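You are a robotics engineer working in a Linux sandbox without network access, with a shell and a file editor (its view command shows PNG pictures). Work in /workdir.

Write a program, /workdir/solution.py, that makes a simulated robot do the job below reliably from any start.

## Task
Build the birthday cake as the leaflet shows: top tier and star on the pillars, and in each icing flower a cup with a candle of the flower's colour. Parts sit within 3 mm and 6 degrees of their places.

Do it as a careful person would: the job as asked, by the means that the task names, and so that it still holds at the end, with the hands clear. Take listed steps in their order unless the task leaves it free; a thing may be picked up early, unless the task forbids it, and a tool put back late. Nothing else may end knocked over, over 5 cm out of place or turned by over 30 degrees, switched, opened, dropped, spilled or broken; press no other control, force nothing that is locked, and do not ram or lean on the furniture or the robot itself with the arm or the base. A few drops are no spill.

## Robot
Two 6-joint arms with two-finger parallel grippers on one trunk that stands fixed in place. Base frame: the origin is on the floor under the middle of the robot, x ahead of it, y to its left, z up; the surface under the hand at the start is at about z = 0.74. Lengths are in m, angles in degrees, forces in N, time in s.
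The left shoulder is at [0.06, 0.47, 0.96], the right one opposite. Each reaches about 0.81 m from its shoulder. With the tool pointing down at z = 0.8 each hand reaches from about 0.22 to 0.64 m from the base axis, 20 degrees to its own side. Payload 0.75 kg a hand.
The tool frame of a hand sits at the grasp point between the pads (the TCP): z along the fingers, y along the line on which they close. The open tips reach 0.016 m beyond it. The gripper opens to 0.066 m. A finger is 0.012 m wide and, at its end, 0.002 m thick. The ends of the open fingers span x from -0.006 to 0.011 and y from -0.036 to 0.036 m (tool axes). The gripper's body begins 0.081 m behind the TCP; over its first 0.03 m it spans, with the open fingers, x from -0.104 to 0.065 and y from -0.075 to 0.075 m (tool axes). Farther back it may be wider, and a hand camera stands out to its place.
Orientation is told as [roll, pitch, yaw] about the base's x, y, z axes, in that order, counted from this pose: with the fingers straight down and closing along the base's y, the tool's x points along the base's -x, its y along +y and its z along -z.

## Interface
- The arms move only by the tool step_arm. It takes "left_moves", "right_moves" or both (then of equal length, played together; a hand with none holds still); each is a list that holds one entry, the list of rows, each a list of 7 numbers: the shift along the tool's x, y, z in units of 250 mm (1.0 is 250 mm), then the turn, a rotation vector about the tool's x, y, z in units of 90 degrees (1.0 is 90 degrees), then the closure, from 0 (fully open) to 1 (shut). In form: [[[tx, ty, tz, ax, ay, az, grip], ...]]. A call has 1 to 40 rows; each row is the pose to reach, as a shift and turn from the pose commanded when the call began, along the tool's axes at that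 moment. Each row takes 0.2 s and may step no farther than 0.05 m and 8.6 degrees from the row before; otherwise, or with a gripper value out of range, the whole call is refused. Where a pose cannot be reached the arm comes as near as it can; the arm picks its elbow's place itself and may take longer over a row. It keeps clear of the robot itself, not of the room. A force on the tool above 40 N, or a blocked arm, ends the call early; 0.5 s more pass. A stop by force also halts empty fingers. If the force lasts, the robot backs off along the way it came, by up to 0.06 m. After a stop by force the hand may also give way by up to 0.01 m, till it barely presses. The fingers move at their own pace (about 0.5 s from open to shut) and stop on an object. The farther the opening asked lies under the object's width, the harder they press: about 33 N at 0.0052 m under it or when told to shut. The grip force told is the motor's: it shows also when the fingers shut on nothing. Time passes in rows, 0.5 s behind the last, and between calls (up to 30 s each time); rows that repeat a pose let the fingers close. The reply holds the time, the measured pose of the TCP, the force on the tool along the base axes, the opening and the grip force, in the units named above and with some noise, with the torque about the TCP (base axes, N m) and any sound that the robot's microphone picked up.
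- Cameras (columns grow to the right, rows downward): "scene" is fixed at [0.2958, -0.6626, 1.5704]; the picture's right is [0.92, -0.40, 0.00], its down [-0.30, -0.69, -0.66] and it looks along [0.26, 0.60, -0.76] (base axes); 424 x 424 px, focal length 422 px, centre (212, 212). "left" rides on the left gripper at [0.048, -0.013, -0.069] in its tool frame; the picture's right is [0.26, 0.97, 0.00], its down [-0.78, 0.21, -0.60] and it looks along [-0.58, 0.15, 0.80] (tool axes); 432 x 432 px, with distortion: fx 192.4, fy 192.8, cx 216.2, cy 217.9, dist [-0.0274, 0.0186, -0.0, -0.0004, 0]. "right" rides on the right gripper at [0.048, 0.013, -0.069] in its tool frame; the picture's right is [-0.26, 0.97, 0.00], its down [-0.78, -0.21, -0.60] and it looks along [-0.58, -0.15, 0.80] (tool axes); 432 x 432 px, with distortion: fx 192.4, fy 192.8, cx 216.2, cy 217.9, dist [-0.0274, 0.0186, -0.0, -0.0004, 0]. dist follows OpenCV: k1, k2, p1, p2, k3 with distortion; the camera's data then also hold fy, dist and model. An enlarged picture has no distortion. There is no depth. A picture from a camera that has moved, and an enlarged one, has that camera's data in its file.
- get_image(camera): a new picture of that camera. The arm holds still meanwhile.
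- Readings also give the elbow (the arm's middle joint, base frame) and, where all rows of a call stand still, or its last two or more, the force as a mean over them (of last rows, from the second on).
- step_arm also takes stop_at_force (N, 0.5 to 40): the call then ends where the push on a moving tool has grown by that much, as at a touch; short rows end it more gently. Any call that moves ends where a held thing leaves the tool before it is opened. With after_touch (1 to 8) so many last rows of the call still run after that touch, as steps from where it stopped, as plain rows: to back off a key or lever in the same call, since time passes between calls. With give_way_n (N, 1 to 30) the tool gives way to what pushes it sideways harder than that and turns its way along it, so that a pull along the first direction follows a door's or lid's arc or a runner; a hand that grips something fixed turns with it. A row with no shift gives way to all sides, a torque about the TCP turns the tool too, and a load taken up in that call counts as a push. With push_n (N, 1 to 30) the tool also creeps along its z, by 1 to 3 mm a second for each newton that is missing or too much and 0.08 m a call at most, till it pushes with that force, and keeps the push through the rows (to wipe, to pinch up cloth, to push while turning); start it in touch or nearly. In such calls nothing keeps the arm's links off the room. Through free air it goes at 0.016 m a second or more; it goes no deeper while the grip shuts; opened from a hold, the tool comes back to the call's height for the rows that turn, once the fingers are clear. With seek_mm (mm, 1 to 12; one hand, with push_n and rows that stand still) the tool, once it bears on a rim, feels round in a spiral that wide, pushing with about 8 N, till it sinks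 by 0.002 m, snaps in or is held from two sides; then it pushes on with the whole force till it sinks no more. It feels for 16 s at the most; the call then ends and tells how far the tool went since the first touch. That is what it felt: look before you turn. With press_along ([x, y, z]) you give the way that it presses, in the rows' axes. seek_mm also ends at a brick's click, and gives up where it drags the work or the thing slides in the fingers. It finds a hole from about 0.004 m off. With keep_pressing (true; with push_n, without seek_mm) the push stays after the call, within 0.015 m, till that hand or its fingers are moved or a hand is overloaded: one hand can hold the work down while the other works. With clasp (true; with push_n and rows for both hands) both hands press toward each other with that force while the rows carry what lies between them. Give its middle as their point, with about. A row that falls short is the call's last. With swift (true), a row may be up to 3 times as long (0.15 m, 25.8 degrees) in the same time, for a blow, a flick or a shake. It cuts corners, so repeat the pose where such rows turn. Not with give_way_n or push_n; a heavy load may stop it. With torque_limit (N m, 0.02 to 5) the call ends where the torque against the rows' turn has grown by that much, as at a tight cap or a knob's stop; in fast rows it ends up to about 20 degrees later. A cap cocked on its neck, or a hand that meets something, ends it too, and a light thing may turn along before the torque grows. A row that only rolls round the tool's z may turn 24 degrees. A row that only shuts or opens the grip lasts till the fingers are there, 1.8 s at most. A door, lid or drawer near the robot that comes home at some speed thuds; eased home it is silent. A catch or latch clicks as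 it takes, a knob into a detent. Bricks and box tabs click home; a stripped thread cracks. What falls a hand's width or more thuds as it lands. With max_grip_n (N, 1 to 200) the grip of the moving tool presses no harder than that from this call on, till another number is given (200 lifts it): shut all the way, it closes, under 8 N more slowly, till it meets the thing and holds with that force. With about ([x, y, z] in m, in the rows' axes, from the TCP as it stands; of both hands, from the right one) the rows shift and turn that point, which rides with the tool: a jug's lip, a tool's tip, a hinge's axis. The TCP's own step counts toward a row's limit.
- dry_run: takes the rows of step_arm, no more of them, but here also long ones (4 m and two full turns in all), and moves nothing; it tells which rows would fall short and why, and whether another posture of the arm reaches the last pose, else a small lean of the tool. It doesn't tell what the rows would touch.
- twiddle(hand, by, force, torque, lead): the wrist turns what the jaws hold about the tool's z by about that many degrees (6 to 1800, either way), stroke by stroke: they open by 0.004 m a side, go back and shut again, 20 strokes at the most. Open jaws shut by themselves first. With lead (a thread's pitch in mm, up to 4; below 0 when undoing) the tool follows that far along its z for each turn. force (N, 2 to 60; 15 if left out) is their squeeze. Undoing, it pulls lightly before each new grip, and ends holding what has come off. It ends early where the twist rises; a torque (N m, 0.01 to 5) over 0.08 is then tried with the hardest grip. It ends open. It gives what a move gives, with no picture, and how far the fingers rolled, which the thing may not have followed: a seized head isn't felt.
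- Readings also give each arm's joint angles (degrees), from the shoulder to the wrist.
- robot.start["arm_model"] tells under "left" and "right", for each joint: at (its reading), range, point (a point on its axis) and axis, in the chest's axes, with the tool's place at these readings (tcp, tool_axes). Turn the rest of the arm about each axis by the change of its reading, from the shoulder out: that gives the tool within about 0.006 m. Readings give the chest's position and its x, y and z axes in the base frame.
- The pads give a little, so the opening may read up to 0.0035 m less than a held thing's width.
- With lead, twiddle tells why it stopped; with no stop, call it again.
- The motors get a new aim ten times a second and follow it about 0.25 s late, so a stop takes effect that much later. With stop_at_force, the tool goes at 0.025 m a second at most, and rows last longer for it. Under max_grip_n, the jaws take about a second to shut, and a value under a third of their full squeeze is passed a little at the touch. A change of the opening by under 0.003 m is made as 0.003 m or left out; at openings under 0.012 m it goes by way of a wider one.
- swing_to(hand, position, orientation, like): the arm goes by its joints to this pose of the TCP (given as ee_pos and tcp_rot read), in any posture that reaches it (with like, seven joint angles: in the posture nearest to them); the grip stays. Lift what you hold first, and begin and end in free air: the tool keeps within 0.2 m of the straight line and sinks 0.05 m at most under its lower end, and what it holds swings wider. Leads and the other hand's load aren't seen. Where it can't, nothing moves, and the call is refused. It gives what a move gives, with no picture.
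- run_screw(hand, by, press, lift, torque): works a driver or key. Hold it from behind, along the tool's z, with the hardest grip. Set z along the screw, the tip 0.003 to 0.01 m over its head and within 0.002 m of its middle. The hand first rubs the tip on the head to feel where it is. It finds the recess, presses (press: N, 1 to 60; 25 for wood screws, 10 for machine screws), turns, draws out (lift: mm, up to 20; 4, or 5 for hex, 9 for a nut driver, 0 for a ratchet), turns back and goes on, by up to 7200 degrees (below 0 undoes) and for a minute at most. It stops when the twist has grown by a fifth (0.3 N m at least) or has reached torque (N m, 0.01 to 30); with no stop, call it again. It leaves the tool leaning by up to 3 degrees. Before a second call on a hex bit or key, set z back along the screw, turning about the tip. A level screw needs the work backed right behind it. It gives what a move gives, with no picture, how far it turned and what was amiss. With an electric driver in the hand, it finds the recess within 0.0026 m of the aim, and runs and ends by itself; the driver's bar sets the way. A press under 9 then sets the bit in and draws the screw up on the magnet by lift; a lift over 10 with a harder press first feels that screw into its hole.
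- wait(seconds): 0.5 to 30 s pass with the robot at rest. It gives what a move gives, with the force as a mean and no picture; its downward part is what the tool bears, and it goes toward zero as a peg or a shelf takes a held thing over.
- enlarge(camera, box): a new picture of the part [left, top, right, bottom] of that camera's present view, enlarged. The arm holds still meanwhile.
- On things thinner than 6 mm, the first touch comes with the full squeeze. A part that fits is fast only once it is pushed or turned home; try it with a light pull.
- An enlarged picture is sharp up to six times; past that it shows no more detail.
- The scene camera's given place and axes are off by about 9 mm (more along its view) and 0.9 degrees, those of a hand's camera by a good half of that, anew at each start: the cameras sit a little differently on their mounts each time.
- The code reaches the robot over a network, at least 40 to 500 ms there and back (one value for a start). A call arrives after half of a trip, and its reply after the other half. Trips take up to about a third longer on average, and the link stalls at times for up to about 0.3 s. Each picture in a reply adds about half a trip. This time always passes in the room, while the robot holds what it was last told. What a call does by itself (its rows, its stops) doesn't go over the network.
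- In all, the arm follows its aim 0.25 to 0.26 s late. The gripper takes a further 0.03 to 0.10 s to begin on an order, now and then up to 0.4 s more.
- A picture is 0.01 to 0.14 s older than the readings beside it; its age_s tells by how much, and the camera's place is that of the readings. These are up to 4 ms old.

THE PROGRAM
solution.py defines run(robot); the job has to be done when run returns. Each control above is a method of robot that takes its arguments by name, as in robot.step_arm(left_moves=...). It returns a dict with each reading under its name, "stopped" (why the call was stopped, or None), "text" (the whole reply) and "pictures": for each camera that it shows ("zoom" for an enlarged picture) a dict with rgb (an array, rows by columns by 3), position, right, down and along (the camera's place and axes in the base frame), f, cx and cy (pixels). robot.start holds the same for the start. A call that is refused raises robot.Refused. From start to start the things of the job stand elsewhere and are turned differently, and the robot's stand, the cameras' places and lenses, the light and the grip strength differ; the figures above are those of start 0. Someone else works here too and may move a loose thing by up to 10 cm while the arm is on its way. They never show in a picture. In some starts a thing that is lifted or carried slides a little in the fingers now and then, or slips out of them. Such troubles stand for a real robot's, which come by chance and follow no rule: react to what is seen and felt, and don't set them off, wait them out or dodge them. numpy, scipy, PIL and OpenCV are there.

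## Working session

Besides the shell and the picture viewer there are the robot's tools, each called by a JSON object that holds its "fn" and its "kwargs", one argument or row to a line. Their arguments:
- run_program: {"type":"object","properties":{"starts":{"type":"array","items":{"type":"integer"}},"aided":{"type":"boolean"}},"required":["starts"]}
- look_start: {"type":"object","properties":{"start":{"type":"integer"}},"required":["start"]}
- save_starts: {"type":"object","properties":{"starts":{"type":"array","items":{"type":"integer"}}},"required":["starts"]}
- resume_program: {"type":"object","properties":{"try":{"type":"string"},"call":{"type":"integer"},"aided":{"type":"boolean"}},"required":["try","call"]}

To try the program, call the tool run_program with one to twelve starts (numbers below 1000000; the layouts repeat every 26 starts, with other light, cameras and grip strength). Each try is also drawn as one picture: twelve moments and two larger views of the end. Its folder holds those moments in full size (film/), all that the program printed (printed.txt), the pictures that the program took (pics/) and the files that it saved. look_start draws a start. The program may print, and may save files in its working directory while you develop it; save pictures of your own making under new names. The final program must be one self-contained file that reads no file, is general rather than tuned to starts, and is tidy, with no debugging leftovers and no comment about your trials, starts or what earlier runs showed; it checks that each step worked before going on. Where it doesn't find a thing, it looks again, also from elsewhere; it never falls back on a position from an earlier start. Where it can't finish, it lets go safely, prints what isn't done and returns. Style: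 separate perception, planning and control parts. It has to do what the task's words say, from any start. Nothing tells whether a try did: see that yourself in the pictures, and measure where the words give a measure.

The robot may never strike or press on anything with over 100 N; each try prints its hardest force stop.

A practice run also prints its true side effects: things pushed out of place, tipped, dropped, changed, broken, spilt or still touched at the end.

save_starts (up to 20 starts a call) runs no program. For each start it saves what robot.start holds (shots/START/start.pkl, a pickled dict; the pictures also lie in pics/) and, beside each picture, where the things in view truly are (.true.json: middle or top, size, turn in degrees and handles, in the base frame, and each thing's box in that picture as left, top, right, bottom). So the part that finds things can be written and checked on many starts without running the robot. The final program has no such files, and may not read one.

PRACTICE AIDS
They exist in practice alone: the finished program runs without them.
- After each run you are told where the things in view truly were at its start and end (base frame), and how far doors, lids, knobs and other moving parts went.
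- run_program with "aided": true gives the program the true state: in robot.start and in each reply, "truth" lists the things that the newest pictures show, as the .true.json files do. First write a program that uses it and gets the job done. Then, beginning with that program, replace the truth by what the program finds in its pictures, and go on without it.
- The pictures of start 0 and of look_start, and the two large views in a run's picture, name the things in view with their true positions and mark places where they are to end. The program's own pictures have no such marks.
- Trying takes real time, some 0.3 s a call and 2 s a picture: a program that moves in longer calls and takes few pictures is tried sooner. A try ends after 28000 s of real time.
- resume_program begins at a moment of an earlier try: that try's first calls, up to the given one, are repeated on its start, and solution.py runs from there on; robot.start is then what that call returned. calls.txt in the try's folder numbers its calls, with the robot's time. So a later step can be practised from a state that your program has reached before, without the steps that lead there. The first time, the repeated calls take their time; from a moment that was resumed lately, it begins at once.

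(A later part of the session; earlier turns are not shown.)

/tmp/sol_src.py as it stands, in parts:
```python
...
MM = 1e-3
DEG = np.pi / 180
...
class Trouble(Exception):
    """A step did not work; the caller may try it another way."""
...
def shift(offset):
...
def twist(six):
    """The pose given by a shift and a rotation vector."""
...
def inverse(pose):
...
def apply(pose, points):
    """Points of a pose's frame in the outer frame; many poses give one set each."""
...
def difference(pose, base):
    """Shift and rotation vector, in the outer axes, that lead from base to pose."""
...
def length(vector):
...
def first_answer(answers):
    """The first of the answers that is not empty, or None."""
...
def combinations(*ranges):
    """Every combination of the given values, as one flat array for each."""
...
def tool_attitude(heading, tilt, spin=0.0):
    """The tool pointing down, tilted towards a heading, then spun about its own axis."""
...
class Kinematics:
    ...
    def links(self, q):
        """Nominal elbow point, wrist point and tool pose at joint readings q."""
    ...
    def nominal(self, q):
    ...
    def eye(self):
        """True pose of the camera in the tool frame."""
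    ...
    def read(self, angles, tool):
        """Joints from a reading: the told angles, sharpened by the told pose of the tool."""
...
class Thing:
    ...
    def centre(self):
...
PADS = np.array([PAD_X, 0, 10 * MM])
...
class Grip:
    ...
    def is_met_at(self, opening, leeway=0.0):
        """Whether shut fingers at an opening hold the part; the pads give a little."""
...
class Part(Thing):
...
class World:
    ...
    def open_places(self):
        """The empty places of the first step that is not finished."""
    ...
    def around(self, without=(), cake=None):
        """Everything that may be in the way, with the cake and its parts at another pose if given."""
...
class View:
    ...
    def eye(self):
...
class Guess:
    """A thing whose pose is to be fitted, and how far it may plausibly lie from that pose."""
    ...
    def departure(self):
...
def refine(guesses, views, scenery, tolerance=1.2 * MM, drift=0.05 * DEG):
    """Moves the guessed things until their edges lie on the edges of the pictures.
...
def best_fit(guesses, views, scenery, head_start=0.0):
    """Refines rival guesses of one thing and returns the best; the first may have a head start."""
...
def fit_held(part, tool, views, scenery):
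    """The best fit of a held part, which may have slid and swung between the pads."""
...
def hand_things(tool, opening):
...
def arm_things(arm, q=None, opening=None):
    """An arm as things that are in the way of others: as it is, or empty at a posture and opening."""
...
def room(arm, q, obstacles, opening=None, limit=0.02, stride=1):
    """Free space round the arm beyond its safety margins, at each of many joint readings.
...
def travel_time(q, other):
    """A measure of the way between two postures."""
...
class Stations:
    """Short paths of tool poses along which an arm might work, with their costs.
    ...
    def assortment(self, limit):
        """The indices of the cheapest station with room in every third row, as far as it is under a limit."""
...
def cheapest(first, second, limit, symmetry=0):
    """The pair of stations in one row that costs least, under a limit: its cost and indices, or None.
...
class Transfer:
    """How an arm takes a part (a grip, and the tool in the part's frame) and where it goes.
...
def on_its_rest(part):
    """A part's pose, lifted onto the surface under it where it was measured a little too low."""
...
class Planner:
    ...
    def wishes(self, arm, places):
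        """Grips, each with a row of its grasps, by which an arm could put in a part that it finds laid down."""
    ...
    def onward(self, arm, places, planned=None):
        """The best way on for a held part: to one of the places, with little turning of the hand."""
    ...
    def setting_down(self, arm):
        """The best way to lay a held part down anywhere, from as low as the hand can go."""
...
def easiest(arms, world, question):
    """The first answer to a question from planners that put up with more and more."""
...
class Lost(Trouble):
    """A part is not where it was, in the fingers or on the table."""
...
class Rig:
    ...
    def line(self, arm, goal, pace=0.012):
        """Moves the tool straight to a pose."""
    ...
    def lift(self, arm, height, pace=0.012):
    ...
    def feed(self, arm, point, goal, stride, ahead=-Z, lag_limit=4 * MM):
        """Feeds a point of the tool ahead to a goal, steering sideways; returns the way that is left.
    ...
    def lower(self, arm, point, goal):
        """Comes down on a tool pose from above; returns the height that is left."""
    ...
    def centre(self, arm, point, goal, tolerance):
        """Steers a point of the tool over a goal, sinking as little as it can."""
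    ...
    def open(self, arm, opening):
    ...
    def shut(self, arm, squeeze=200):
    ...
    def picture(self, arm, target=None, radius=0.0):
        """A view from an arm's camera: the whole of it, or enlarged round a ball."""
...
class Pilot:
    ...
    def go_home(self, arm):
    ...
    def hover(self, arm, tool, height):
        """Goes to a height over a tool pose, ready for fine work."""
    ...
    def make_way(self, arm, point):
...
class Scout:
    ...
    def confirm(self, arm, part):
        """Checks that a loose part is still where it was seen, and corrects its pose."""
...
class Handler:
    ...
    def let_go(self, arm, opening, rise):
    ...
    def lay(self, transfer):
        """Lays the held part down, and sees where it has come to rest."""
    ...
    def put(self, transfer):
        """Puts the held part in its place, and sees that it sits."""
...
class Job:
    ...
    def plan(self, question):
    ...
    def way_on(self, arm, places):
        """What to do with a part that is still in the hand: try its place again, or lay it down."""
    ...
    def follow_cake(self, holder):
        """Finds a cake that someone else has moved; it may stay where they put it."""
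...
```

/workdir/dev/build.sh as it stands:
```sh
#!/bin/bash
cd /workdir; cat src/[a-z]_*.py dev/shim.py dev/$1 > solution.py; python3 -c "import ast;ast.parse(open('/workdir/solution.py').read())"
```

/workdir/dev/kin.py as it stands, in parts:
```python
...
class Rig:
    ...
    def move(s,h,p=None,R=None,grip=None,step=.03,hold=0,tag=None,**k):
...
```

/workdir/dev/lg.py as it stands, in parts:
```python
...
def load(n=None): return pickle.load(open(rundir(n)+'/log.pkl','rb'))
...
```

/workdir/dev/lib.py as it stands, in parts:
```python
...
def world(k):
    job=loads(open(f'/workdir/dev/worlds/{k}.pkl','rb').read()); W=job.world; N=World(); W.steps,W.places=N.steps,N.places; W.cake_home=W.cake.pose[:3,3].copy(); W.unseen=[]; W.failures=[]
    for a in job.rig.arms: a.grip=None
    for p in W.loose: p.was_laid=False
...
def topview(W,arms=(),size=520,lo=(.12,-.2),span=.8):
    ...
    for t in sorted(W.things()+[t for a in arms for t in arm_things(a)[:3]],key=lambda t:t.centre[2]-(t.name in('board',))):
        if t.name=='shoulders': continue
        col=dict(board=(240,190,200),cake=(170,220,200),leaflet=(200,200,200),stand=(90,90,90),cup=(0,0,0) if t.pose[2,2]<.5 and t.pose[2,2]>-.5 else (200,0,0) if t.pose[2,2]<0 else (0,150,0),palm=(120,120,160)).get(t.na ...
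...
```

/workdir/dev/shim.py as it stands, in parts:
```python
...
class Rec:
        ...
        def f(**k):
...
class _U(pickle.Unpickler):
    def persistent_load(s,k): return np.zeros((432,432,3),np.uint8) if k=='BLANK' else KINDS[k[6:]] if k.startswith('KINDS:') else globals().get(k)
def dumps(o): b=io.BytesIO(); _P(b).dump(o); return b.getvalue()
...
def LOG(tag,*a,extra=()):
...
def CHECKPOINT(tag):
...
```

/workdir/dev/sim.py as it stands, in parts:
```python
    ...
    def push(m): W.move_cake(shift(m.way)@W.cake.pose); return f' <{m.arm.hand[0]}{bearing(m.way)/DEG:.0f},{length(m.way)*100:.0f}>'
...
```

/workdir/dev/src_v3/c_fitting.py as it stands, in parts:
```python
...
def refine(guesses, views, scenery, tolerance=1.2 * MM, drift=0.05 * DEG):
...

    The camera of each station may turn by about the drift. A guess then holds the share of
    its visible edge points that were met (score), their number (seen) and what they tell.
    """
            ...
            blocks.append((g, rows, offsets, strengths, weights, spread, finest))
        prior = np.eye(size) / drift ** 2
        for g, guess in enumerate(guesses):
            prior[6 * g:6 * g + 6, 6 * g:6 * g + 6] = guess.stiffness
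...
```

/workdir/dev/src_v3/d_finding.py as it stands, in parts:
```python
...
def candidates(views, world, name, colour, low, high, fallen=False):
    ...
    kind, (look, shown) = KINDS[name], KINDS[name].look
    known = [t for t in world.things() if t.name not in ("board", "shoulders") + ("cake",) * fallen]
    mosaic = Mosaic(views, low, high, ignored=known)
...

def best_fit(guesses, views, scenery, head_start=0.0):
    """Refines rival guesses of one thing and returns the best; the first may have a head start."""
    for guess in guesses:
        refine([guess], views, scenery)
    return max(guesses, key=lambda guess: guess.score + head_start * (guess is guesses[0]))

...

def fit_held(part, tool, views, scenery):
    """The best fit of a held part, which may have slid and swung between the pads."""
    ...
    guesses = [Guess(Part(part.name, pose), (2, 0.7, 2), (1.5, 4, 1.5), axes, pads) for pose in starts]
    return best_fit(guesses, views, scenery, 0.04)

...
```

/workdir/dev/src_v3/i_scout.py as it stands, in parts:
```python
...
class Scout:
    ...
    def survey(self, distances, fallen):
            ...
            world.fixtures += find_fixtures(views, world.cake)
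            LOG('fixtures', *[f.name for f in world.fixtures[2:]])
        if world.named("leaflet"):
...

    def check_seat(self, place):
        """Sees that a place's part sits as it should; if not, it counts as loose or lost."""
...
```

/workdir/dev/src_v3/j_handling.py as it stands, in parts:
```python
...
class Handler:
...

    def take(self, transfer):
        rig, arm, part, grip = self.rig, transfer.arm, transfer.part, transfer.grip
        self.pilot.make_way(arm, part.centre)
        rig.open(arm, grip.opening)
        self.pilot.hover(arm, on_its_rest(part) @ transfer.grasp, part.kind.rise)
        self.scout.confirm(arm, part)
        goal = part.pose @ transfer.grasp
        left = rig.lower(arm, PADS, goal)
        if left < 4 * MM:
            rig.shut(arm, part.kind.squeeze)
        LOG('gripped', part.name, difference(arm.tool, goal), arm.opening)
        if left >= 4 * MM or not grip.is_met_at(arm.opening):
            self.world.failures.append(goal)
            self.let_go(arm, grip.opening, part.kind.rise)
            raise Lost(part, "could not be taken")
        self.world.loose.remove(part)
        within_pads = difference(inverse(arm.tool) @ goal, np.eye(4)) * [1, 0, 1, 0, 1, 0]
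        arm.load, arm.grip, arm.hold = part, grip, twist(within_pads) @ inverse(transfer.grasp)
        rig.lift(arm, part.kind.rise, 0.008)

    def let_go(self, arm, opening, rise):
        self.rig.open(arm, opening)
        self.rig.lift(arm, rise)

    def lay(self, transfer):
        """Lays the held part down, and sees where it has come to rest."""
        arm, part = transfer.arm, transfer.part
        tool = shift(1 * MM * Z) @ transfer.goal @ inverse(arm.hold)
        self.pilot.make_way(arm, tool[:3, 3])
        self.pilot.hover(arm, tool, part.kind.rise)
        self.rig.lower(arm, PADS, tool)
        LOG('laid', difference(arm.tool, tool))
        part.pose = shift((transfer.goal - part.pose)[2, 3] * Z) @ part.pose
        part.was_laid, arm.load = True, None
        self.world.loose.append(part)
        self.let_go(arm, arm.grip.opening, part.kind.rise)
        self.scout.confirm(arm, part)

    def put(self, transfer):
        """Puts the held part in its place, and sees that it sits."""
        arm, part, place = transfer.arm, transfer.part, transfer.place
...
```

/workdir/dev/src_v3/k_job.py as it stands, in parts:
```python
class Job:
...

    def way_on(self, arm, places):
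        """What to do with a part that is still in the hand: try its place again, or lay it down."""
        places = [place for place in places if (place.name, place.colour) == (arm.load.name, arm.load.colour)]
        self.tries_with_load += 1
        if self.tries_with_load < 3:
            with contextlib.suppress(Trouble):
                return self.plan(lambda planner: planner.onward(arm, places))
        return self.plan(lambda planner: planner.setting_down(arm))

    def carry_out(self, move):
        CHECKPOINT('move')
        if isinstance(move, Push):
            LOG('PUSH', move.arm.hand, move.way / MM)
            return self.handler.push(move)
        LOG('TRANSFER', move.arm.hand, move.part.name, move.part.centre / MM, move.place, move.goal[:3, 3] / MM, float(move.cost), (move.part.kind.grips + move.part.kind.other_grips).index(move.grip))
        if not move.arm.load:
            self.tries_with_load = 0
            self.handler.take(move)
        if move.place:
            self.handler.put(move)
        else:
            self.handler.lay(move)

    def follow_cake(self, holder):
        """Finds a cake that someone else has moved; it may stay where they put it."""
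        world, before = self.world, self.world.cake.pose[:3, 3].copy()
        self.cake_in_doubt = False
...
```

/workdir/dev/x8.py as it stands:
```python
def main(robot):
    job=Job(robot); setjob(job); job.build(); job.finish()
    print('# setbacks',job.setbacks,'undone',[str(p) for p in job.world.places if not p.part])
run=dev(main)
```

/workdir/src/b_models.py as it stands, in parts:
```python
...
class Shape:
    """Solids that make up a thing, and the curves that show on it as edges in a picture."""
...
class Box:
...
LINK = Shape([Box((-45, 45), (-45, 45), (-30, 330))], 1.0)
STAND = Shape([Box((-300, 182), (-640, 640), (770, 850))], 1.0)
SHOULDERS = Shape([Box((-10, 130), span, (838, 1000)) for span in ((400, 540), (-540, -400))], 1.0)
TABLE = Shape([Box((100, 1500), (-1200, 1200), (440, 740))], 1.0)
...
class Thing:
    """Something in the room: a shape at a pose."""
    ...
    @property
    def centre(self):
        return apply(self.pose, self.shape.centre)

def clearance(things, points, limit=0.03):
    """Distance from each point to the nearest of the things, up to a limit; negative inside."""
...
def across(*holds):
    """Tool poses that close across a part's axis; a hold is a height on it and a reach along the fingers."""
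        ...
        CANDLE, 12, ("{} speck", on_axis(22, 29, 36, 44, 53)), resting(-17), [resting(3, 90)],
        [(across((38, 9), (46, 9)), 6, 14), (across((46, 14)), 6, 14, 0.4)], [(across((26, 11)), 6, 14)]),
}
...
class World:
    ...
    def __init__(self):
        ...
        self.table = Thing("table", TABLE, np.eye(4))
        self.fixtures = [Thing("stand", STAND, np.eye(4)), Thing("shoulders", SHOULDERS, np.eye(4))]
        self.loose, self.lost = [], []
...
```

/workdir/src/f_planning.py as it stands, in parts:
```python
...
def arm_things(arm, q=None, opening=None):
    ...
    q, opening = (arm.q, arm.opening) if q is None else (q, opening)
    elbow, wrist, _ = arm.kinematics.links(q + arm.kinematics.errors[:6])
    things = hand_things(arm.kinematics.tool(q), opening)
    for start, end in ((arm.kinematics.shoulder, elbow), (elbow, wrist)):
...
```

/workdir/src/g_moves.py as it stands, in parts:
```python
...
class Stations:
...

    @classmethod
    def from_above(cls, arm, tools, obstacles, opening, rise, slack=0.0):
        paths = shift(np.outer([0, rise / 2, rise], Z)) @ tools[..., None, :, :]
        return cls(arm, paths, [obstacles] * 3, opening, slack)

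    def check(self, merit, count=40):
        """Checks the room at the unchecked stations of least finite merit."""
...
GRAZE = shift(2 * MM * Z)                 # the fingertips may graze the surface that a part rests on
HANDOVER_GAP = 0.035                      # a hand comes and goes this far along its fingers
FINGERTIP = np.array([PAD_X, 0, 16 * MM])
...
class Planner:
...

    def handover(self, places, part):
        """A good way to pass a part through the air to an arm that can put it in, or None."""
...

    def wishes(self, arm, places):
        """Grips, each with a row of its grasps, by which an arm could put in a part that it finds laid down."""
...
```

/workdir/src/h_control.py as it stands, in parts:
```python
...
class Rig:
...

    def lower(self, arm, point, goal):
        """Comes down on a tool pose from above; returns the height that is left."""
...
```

```bash
cd /workdir; python3 - <<'E'
import re
def sub(f,a,b):
    s=open(f).read(); assert a in s,(f,a); open(f,'w').write(s.replace(a,b))
sub('src/b_models.py','''STAND = Shape([Box((-300, 182), (-640, 640), (770, 850))], 1.0)
SHOULDERS = Shape([Box((-10, 130), span, (838, 1000)) for span in ((400, 540), (-540, -400))], 1.0)''',
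'''STAND = Shape([Box((-300, 171), (-640, 640), (770, 833))]
              + [Box((-10, 192), span, (831, 853)) for span in ((380, 560), (-560, -380))]
              + [Box((-10, 130), span, (838, 1000)) for span in ((400, 540), (-540, -400))], 1.0)''')
sub('src/b_models.py','''self.fixtures = [Thing("stand", STAND, np.eye(4)), Thing("shoulders", SHOULDERS, np.eye(4))]''','''self.fixtures = [ROBOT_BODY]''')
sub('src/b_models.py','''def clearance(things, points, limit=0.03):''','''ROBOT_BODY = Thing("stand", STAND, np.eye(4))


def clearance(things, points, limit=0.03):''')
sub('src/b_models.py','''[(across((26, 11)), 6, 14)]),''','''[(across((24, 13), (51, 13)), 6, 14)]),''')
sub('src/b_models.py','''[(across((38, 9), (46, 9)), 6, 14), (across((46, 14)), 6, 14, 0.4)], ''','''[(across((38, 9), (46, 9)), 6, 14), (across((32, 11), (50, 14)), 6, 14, 0.4)],
        ''')
sub('src/f_planning.py','''    elbow, wrist, _ = arm.kinematics.links(q + arm.kinematics.errors[:6])
    forearm''','''    told = arm.kinematics.nominal(q)    # the robot keeps clear of itself by its own reckoning
    if told[:, 0, 3].min() < 0.36:
        spare = np.minimum(spare, hand_room(told, [ROBOT_BODY], opening or arm.opening, limit, 2 * stride + 1))
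    elbow, wrist, _ = arm.kinematics.links(q + arm.kinematics.errors[:6])
    forearm''')
sub('src/d_finding.py','''("board", "shoulders")''','''("board", "stand")''')
sub('src/i_scout.py','world.fixtures[2:]','world.fixtures[1:]')
sub('dev/lib.py',"W.unseen=[]; W.failures=[]","W.unseen=[]; W.failures=[]; W.fixtures=N.fixtures+[f for f in W.fixtures if f.name not in('stand','shoulders')]; W.lost=[]")
sub('dev/lib.py',"if t.name=='shoulders': continue","if t.name in('shoulders','stand'): continue")
E
grep -n "SHOULDERS\|STAND" src/*.py dev/shim.py; cd dev; sed -i "s/globals().get(k)$/globals().get(k,STAND)/" shim.py; OMP_NUM_THREADS=1 python3 sim.py
```

```text
src/b_models.py:199:STAND = Shape([Box((-300, 171), (-640, 640), (770, 833))]
src/b_models.py:219:ROBOT_BODY = Thing("stand", STAND, np.eye(4))
0 (0.54,-0.06):  pil: r0.3 r0.3 r0.3 r0.3 cup: l0.2 l0.4 Hl(0.8>0.1) Hl(0.6>0.2) <r130,6> <r140,6> B1(1.1) l0.5 <l-140,6> T3(3.1) r1.4 pla: r0.2 tie: r0.3 sta: r0.2 can: l0.2 l0.2 can: l0.2 l2.0e can: l0.2 l1.0e <r-20,9> <r-20,5> | 26 moves 10s
1 (0.51,0.03):  pil: r0.3 r0.3 r0.3 r0.3 cup: l1.0 l0.5 l1.2 Hl(0.8>0.1) Hl(1.1>0.4) <l-140,6> <l-150,5> <r120,2> l2.1 pla: r0.2 tie: r0.3 sta: r0.2 can: l0.2 l0.2 can: l0.2 Hl(0.6>0.1) can: l0.2 l0.2 <l20,9> <r50,2> | 24 moves 13s
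2 (0.39,-0.10):  pil: r0.3 r0.3 r0.3 r0.3 cup: l1.4 l2.0 Hl(0.7>0.1) Hl(0.8>0.1) Hl(0.8>0.1) Hl(1.5>0.2) pla: r0.1 tie: r0.3 sta: r0.2 can: l0.2 Hl(0.6>0.1) can: l0.2 l0.7e can: l0.2 l0.3 | 19 moves 14s
3 (0.43,-0.01):  pil: r0.3 r0.3 r0.3 r0.3 cup: l0.2 l0.6 Hl(0.6>0.1) Hl(0.6>0.1) Hl(1.5>0.9) <l-150,3> Hl(1.4>0.9) pla: r0.2 tie: r0.3 sta: r0.2 can: l0.2 Hl(0.6>0.1) can: l0.2 l0.3 can: l0.2 l0.2 <r30,3> | 21 moves 15s
4 (0.58,-0.21):  pil: r0.3 r0.3 r0.3 r0.3 cup: r0.3 r0.7 Hl(0.6>0.1) Hl(0.9>0.5) <r120,6> <r140,6> <r130,6> Hl(1.3>0.6) <r140,1> <r160,1> l1.1 pla: r0.2 tie: r0.3 sta: r0.8e can: l0.2 Hl(0.6>0.1) can: l0.2 Hl(0.6>0.1) can: l0.2 l0.2 <r-50,9> <r-50,9> | 26 moves 11s
6 (0.41,-0.11):  pil: r0.3 r0.3 r0.3 r0.3 cup: l0.6 l1.6 Hl(0.6>0.1) Hl(0.7>0.1) Hl(0.8>0.1) <r90,6> <r90,3> B3(2.8) l0.6 pla: r0.1 tie: r0.3 sta: r0.2 can: l0.2 l0.2 can: l0.2 l1.4e can: l0.2 l2.2e <r-50,7> <l-130,6> | 24 moves 13s
5 (0.39,0.02):  pil: r0.3 r0.3 l0.4 r0.3 cup: l0.7 l1.5 Hl(0.8>0.1) Hl(0.6>0.1) B0(0.4) l0.7 <l-60,5> Hl(1.7>1.0) pla: r0.2 tie: r0.3 sta: r0.2 can: l0.2 l0.2 can: l0.2 Hl(0.6>0.1) can: l0.2 l0.2 <r120,5> | 22 moves 20s
8 (0.52,-0.07):  pil: r0.3 r0.3 r0.3 r0.3 cup: l0.7 l0.2 l1.4 Hl(0.6>0.1) Hl(0.7>0.2) <r130,6> <r150,6> <l-140,3> Hl(1.8>0.4) pla: r0.2 tie: r0.3 sta: r0.6 can: l0.2 l0.3 can: l0.2 l0.2 can: l0.2 Hl(0.6>0.1) <r-30,9> <r-20,4> | 24 moves 12s
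7 (0.57,-0.05):  pil: r0.3 r0.3 r0.3 r0.3 cup: l0.3 l0.7 Hl(0.6>0.2) Hl(0.8>0.2) <r120,6> <r130,3> l1.6 T2(2.4) r1.2 pla: r0.2 tie: r0.3 sta: r0.2 can: l0.2 l0.2 can: l0.2 Hl(0.6>0.1) can: l0.2 Hl(0.8>0.4) <l-60,9> | 23 moves 13s
10 (0.38,-0.06):  pil: r0.3 r0.3 r0.3 r0.3 cup: l0.6 l1.3 Hl(0.7>0.1) Hl(0.9>0.1) Hl(0.7>0.1) Hl(1.4>0.2) pla: r0.2 tie: r0.3 sta: r0.2 can: l0.2 l0.2 can: l0.2 l0.2 can: l0.2 r0.8e | 19 moves 13s
9 (0.59,-0.04):  pil: r0.4 r0.3 r0.3 r0.3 cup: l0.3 l1.2 Hl(0.6>0.1) <r120,6> Hl(1.7>0.7) <r130,1> T2(0.8) l0.9 B1(0.8) l2.9 pla: r0.2 tie: r0.3 sta: r3.8e can: l0.2 l2.5e can: l0.2 l0.2 can: l0.2 Hl(0.7>0.2) <l-50,7> | 24 moves 15s
11 (0.43,-0.11):  pil: r0.3 r0.3 r0.3 r0.4 cup: l1.2 l1.5 l2.1 Hl(0.8>0.1) Hl(0.7>0.1) Hl(0.9>0.1) pla: r0.1 tie: r0.3 sta: r0.2 can: l0.2 Hl(0.6>0.1) can: l0.2 l0.5 can: l0.2 Hl(0.6>0.1) | 19 moves 14s
12 (0.56,-0.00):  pil: r0.3 r0.3 r0.3 r0.3 cup: Hl(1.0>0.1) Hl(1.3>0.2) Hl(1.0>0.5) Hr(1.4>0.2) <l-120,6> <r130,6> B0(0.6) l0.6 <l-140,6> <r140,5> Hl(1.9>0.9) pla: r0.2 tie: r0.3 sta: r0.2 can: l0.2 Hl(0.5>0.1) can: l0.2 l0.3 can: l0.2 l0.2 <l0,9> <r10,6> | 26 moves 14s
13 (0.48,-0.04):  pil: r0.3 r0.3 r0.3 r0.3 cup: l0.2 Hl(0.6>0.1) Hl(0.6>0.1) Hl(1.4>0.2) Hr(0.7>0.2) <r150,6> <l-150,2> l3.3 pla: r0.2 tie: r0.3 sta: r0.2 can: l0.2 Hl(0.5>0.1) can: l0.2 l0.2 can: l0.2 l0.2 <r-20,7> | 22 moves 14s
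14 (0.41,-0.14):  pil: r0.3 r0.3 r0.3 r0.3 cup: l0.7 l1.1 Hl(0.6>0.1) Hl(0.8>0.1) Hl(0.8>0.1) Hl(0.6>0.1) pla: r0.2 tie: r0.3 sta: r0.2 can: l0.2 l0.3 can: l0.2 Hl(0.5>0.1) can: l0.2 r0.5 | 19 moves 13s
```

```bash
cd /workdir; for d in runs/018_* runs/025_*; do echo $d $(stat -c %y $d/rec.pkl | cut -c12-19) $(tail -1 $d/printed.txt); done
```

```text
runs/018_start27 03:37:19 calls 172 pics 71 sim 334 real 304 in calls 169
runs/018_start29 03:37:08 calls 168 pics 71 sim 290 real 294 in calls 152
runs/018_start32 03:37:57 calls 169 pics 69 sim 289 real 298 in calls 157
runs/018_start33 03:37:07 calls 173 pics 69 sim 304 real 291 in calls 158
runs/018_start34 03:37:27 calls 172 pics 69 sim 298 real 290 in calls 146
runs/018_start35 03:37:42 calls 174 pics 70 sim 316 real 303 in calls 159
runs/018_start36 03:37:52 calls 168 pics 69 sim 327 real 292 in calls 159
runs/018_start37 03:37:27 calls 167 pics 69 sim 276 real 291 in calls 141
runs/018_start38 03:37:40 calls 172 pics 70 sim 322 real 302 in calls 156
runs/018_start39 03:37:02 calls 172 pics 69 sim 288 real 287 in calls 148
runs/018_start40 03:37:59 calls 168 pics 69 sim 303 real 302 in calls 158
runs/025_start55 05:04:09 calls 1483 pics 327 sim 2121 real 1486 in calls 1221
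```

```bash
cd /workdir; cat > dev/ed.py <<'E'
def sub(f,a,b,n=1):
    f=f if '/' in f else [g for g in __import__('glob').glob('/workdir/src/*.py') if g.split('/')[-1].startswith(f+'_')][0]
    s=open(f).read(); assert s.count(a)>=1,(f,a[:60],s.count(a)); assert n==0 or s.count(a)==n,(f,a[:60],s.count(a)); open(f,'w').write(s.replace(a,b))
def between(f,a,z,b):
    f=[g for g in __import__('glob').glob('/workdir/src/*.py') if g.split('/')[-1].startswith(f+'_')][0]
    s=open(f).read(); assert s.count(a)==1,(a,s.count(a)); i=s.index(a); j=s.index(z,i+len(a)) if z else len(s); open(f,'w').write(s[:i]+b+s[j:])
E
cd dev; python3 - <<'E'
from ed import *
sub('g','''    def check(self, merit, count=40):''','''    @classmethod
    def from_behind(cls, arm, tools, obstacles, opening, slack=0.0):
        return cls(arm, tools[..., None, :, :] @ np.array([np.eye(4), STAND_OFF]), [obstacles] * 2, opening, slack)

    def check(self, merit, count=40):''')
sub('g','HANDOVER_GAP = 0.035                      # a hand comes and goes this far along its fingers','STAND_OFF = shift(-0.035 * Z)             # in a hand-over, a hand comes and goes along its fingers')
between('g','    def handover(self, places, part):','    def wishes(','''    def holds(self, arm, part):
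        """The ways in which an arm holds a part, or can take it just to pass it on."""
        if arm.load is part:
            yield Transfer(arm, part, arm.grip, inverse(arm.hold))
        for grip in part.kind.other_grips if part in self.world.loose else ():
            taking = self.taking(arm, part, grip)
            for index in taking.assortment(self.limit):
                yield Transfer(arm, part, grip, grip.grasps[index], cost=taking.cost[index])

    def receptions(self, arm, places):
        """For each grip, rows of its grasps by which an arm could put a part in, and their costs."""
        for grip in places[0].kind.grips:
            costs = np.full(len(grip.grasps), np.inf)
            for putting in (self.putting(arm, place, grip) for place in places):
                for index in putting.assortment(self.limit):
                    costs[index[0]] = min(costs[index[0]], putting.cost[index] + grip.cost)
            if np.isfinite(costs).any():
                yield grip, grip.grasps[np.isfinite(costs)], costs[np.isfinite(costs), None]

    def handover(self, places, part):
        """A good way to pass a part through the air to an arm that can put it in, or None."""
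        offers = []
        for giver, taker in itertools.permutations(self.arms):
            for grip, grasps, costs in self.receptions(taker, places):
                for offer in self.holds(giver, part):
                    spare = hand_room(grasps[:, ::3], hand_things(offer.grasp, offer.grip.opening), grip.opening, 6 * MM, 3)
                    total = costs + np.where(spare > 2 * MM, (1 - spare / (6 * MM)) ** 2, np.inf)
                    best = np.unravel_index(total.argmin(), total.shape)
                    offer.cost += total[best]
                    offer.sequel = Transfer(taker, part, grip, grasps[:, ::3][best])
                    offers.append(offer)
        offers = sorted((offer for offer in offers if offer.cost < self.limit), key=lambda offer: offer.cost)
        return first_answer(self.meeting(offer) for offer in offers[:12])

    def meeting(self, giving):
        """The transfer with a goal in the air at which both arms are at ease and have room, or None."""
        taking, obstacles = giving.sequel, self.world.around([giving.part])
        x, y, z, heading, tilt, spin = combinations(
            (0.34, 0.42, 0.5), (-0.06, 0.0, 0.06), (0.96, 1.03), np.arange(-150, 151, 25) * DEG,
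            np.arange(25, 86, 15) * DEG, np.arange(0, 360, 20) * DEG)
        poses = shift(np.c_[x, y, z]) @ tool_attitude(heading, tilt, spin) @ inverse(giving.grasp)
        give, take = (Stations.from_behind(own.arm, poses[:, None] @ own.grasp, obstacles, own.grip.opening, -4 * MM)
                      for own in (giving, taking))
        for stations in (give, take):
            stations.cost += (1 + stations.paths[..., 0, 2, 2]) ** 2 / 2
        for _ in range(8):
            if not (found := cheapest(give, take, self.limit)):
                return None
            index = found[1]
            giver = arm_things(giving.arm, give.q[index][0], giving.grip.width)
            if room(taking.arm, take.q[index], giver, taking.grip.opening).min() > 1.5 * MM:
                giving.goal = poses[index[0]]
                return giving
            give.cost[index] = np.inf
        return None

    def receiving(self, giver, taker, places):
        """The best way for an arm to take a part from the other hand, with little turning, or None."""
        part, offers = giver.load, []
        obstacles = (self.world.around() + arm_things(giver, giver.q, giver.opening)
                     + hand_things(giver.tool, giver.grip.opening))
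        for grip, grasps, costs in self.receptions(taker, places):
            stations = Stations.from_behind(taker, part.pose @ grasps, obstacles, grip.opening, self.slack)
            stations.cost += costs + 5 * np.nan_to_num(travel_time(stations.q[..., -1, :], taker.q))
            if index := stations.best(self.limit + 1):
                offers.append(Transfer(taker, part, grip, grasps[index], cost=stations.cost[index]))
        return min(offers, key=lambda offer: offer.cost, default=None)

''')
between('h','    def lower(self, arm, point, goal):','    def centre(','''    def approach(self, arm, point, goal, ahead=-Z):
        """Comes up to a tool pose along a direction; returns the way that is left."""
        way = (goal - arm.tool)[:3, 3] @ ahead
        for gone in (0.007, 0.014):
            self.line(arm, shift((gone - way) * ahead) @ goal)
        return self.feed(arm, point, apply(goal, point), 0.01, ahead)

''')
sub('j','rig.lower(','rig.approach(',0)
between('j','    def take(self, transfer):','    def let_go(','''    def take(self, transfer):
        """Takes a loose part, and lifts it."""
        rig, arm, part, grip = self.rig, transfer.arm, transfer.part, transfer.grip
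        self.pilot.make_way(arm, part.centre)
        rig.open(arm, grip.opening)
        self.pilot.hover(arm, on_its_rest(part) @ transfer.grasp, part.kind.rise)
        self.scout.confirm(arm, part)
        if not self.seize(transfer, -Z):
            self.world.failures.append(part.pose @ transfer.grasp)
            self.let_go(arm, grip.opening, part.kind.rise)
            raise Lost(part, "could not be taken")
        self.world.loose.remove(part)
        rig.lift(arm, part.kind.rise, 0.008)

    def seize(self, transfer, ahead):
        """Brings the open fingers round a part and shuts them; returns whether they hold it."""
        arm, part, goal = transfer.arm, transfer.part, transfer.part.pose @ transfer.grasp
        if self.rig.approach(arm, PADS, goal, ahead) > 4 * MM:
            LOG('blocked', part.name, difference(arm.tool, goal))
            return False
        self.rig.shut(arm, part.kind.squeeze)
        LOG('gripped', part.name, difference(arm.tool, goal), arm.opening)
        if transfer.grip.is_met_at(arm.opening):
            within_pads = difference(inverse(arm.tool) @ goal, np.eye(4)) * [1, 0, 1, 0, 1, 0]
            arm.load, arm.grip, arm.hold = part, transfer.grip, twist(within_pads) @ inverse(transfer.grasp)
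        return arm.load is part

    def hand_over(self, giving, places):
        """Passes the held part to the other hand, in the air."""
        rig, giver, part = self.rig, giving.arm, giving.part
        taking = self.meet(giving, places)
        taker = taking.arm
        rig.open(taker, taking.grip.opening)
        taken = self.seize(taking, (part.pose @ taking.grasp)[:3, 2])
        leaving = giver if taken else taker
        rig.open(leaving, (giving if taken else taking).grip.opening)
        rig.line(leaving, leaving.tool @ STAND_OFF)
        self.pilot.go_home(leaving)
        if not taken:
            raise Trouble(f"the {part.name} could not be handed over")

    def meet(self, giving, places):
        """Brings the empty hand before the part in the other one; returns how it is to take it."""
        giver, part, taking, taker = giving.arm, giving.part, giving.sequel, giving.sequel.arm
        self.pilot.go_home(taker)
        self.rig.open(taker, taking.grip.opening)
        self.pilot.hover(giver, giving.goal @ inverse(giver.hold), 0.0)
        for _ in range(3):
            self.pilot.hover(taker, part.pose @ taking.grasp @ STAND_OFF, 0.0)
            self.scout.measure_offered(giver, taker)
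            taking = easiest(self.rig.arms, self.world, lambda planner: planner.receiving(giver, taker, places))
            change = difference(part.pose @ taking.grasp @ STAND_OFF, taker.tool)
            LOG('meet', change, float(taking.cost))
            if length(change[:3]) < 12 * MM and length(change[3:]) < 12 * DEG:
                return taking
        raise Trouble(f"the hands could not be brought together at the {part.name}")

''')
sub('i','''    def check_seat(self, place):''','''    def measure_offered(self, giver, taker):
        """Measures a part in one hand, and then its place as the other hand's camera has it."""
        part = giver.load
        views = [self.rig.picture(arm, part.centre, part.shape.radius + 0.015) for arm in (giver, taker)]
        held = fit_held(part, giver.tool, views, [], (0.05 * DEG, 1 * DEG))
        seen = best_fit([Guess(Part(part.name, held.thing.pose), 2, 1)], views[1:], [], tolerance=2.5 * MM)
        LOG('offered', held, difference(held.thing.pose, part.pose), seen, seen.departure(), *views)
        if seen.score < 0.4:
            raise Trouble(f"the {part.name} does not show well in the fingers")
        part.pose, giver.hold = seen.thing.pose, inverse(giver.tool) @ seen.thing.pose

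    def check_seat(self, place):''')
sub('c','''        prior = np.eye(size) / drift ** 2
''','''        prior = np.diag(np.r_[np.zeros(first), np.repeat(np.broadcast_to(drift, len(stations)), 3) ** -2])
''')
sub('c','''The camera of each station may turn by about the drift.''','''The camera of each station may turn by about the drift (one for all, or one each).''')
sub('d','''def best_fit(guesses, views, scenery, head_start=0.0):''','''def best_fit(guesses, views, scenery, head_start=0.0, **options):''')
sub('d','''        refine([guess], views, scenery)
    return max''','''        refine([guess], views, scenery, **options)
    return max''')
sub('d','def fit_held(part, tool, views, scenery):','def fit_held(part, tool, views, scenery, drift=0.05 * DEG):')
sub('d','return best_fit(guesses, views, scenery, 0.04)','return best_fit(guesses, views, scenery, 0.04, drift=drift)')
between('k','    def way_on(self, arm, places):','    def follow_cake(','''    def way_on(self, arm, places):
        """What to do with a part that is in a hand: put it in, pass it to the other hand, or lay it down."""
        places = [place for place in places if (place.name, place.colour) == (arm.load.name, arm.load.colour)]
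        self.tries_with_load += 1
        if self.tries_with_load < 4:
            with contextlib.suppress(Trouble):
                return self.plan(lambda planner: planner.onward(arm, places) or planner.handover(places, arm.load))
        return self.plan(lambda planner: planner.setting_down(arm))

    def carry_out(self, move):
        CHECKPOINT('move')
        if isinstance(move, Push):
            LOG('PUSH', move.arm.hand, move.way / MM)
            return self.handler.push(move)
        LOG('TRANSFER', move.arm.hand, move.part.name, move.part.centre / MM, move.place or ('HAND' if move.sequel else 'LAY'), move.goal[:3, 3] / MM, float(move.cost), (move.part.kind.grips + move.part.kind.other_grips).index(move.grip))
        if not move.arm.load:
            self.tries_with_load = 0 if move.sequel else 1
            self.handler.take(move)
        if move.place:
            self.handler.put(move)
        elif move.sequel:
            self.handler.hand_over(move, self.world.open_places())
        else:
            self.handler.lay(move)

''')
E
OMP_NUM_THREADS=1 python3 sim.py 1 5 12 13; ./build.sh x8.py
```

```text
1 (0.51,0.03):  pil: r0.3 r0.3 r0.3 r0.3 cup: l1.0 l0.5 l1.2 Hl(0.8>0.1) Hl(1.1>0.4) <l-140,6> <l-150,5> <r120,2> l2.1 pla: r0.2 tie: r0.3 sta: r0.2 can: l0.2 l0.2 can: l0.2 Hl(0.6>0.1) can: l0.2 l0.2 <l20,9> <r50,2> | 24 moves 16s
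5 (0.39,0.02):  pil: r0.3 r0.3 l0.4 r0.3 cup: l0.7 l1.5 Hl(0.8>0.1) Hl(0.6>0.1) B0(0.4) l0.7 <l-60,5> Hl(1.7>1.0) pla: r0.2 tie: r0.3 sta: r0.2 can: l0.2 l0.2 can: l0.2 Hl(0.6>0.1) can: l0.2 l0.2 <r120,5> | 22 moves 23s
12 (0.56,-0.00):  pil: r0.3 r0.3 r0.3 r0.3 cup: Hl(1.0>0.1) Hl(1.3>0.2) Hl(1.0>0.5) Hr(1.4>0.2) <l-120,6> <r130,6> B0(0.6) l0.6 <l-140,6> <r140,5> Hl(1.9>0.9) pla: r0.2 tie: r0.3 sta: r0.2 can: l0.2 Hl(0.5>0.1) can: l0.2 l0.3 can: l0.2 l0.2 <l0,9> <r10,6> | 26 moves 17s
13 (0.48,-0.04):  pil: r0.3 r0.3 r0.3 r0.3 cup: l0.2 Hl(0.6>0.1) Hl(0.6>0.1) Hl(1.4>0.2) Hr(0.7>0.2) <r150,6> <l-150,2> l3.3 pla: r0.2 tie: r0.3 sta: r0.2 can: l0.2 Hl(0.5>0.1) can: l0.2 l0.2 can: l0.2 l0.2 <r-20,7> | 22 moves 15s
```

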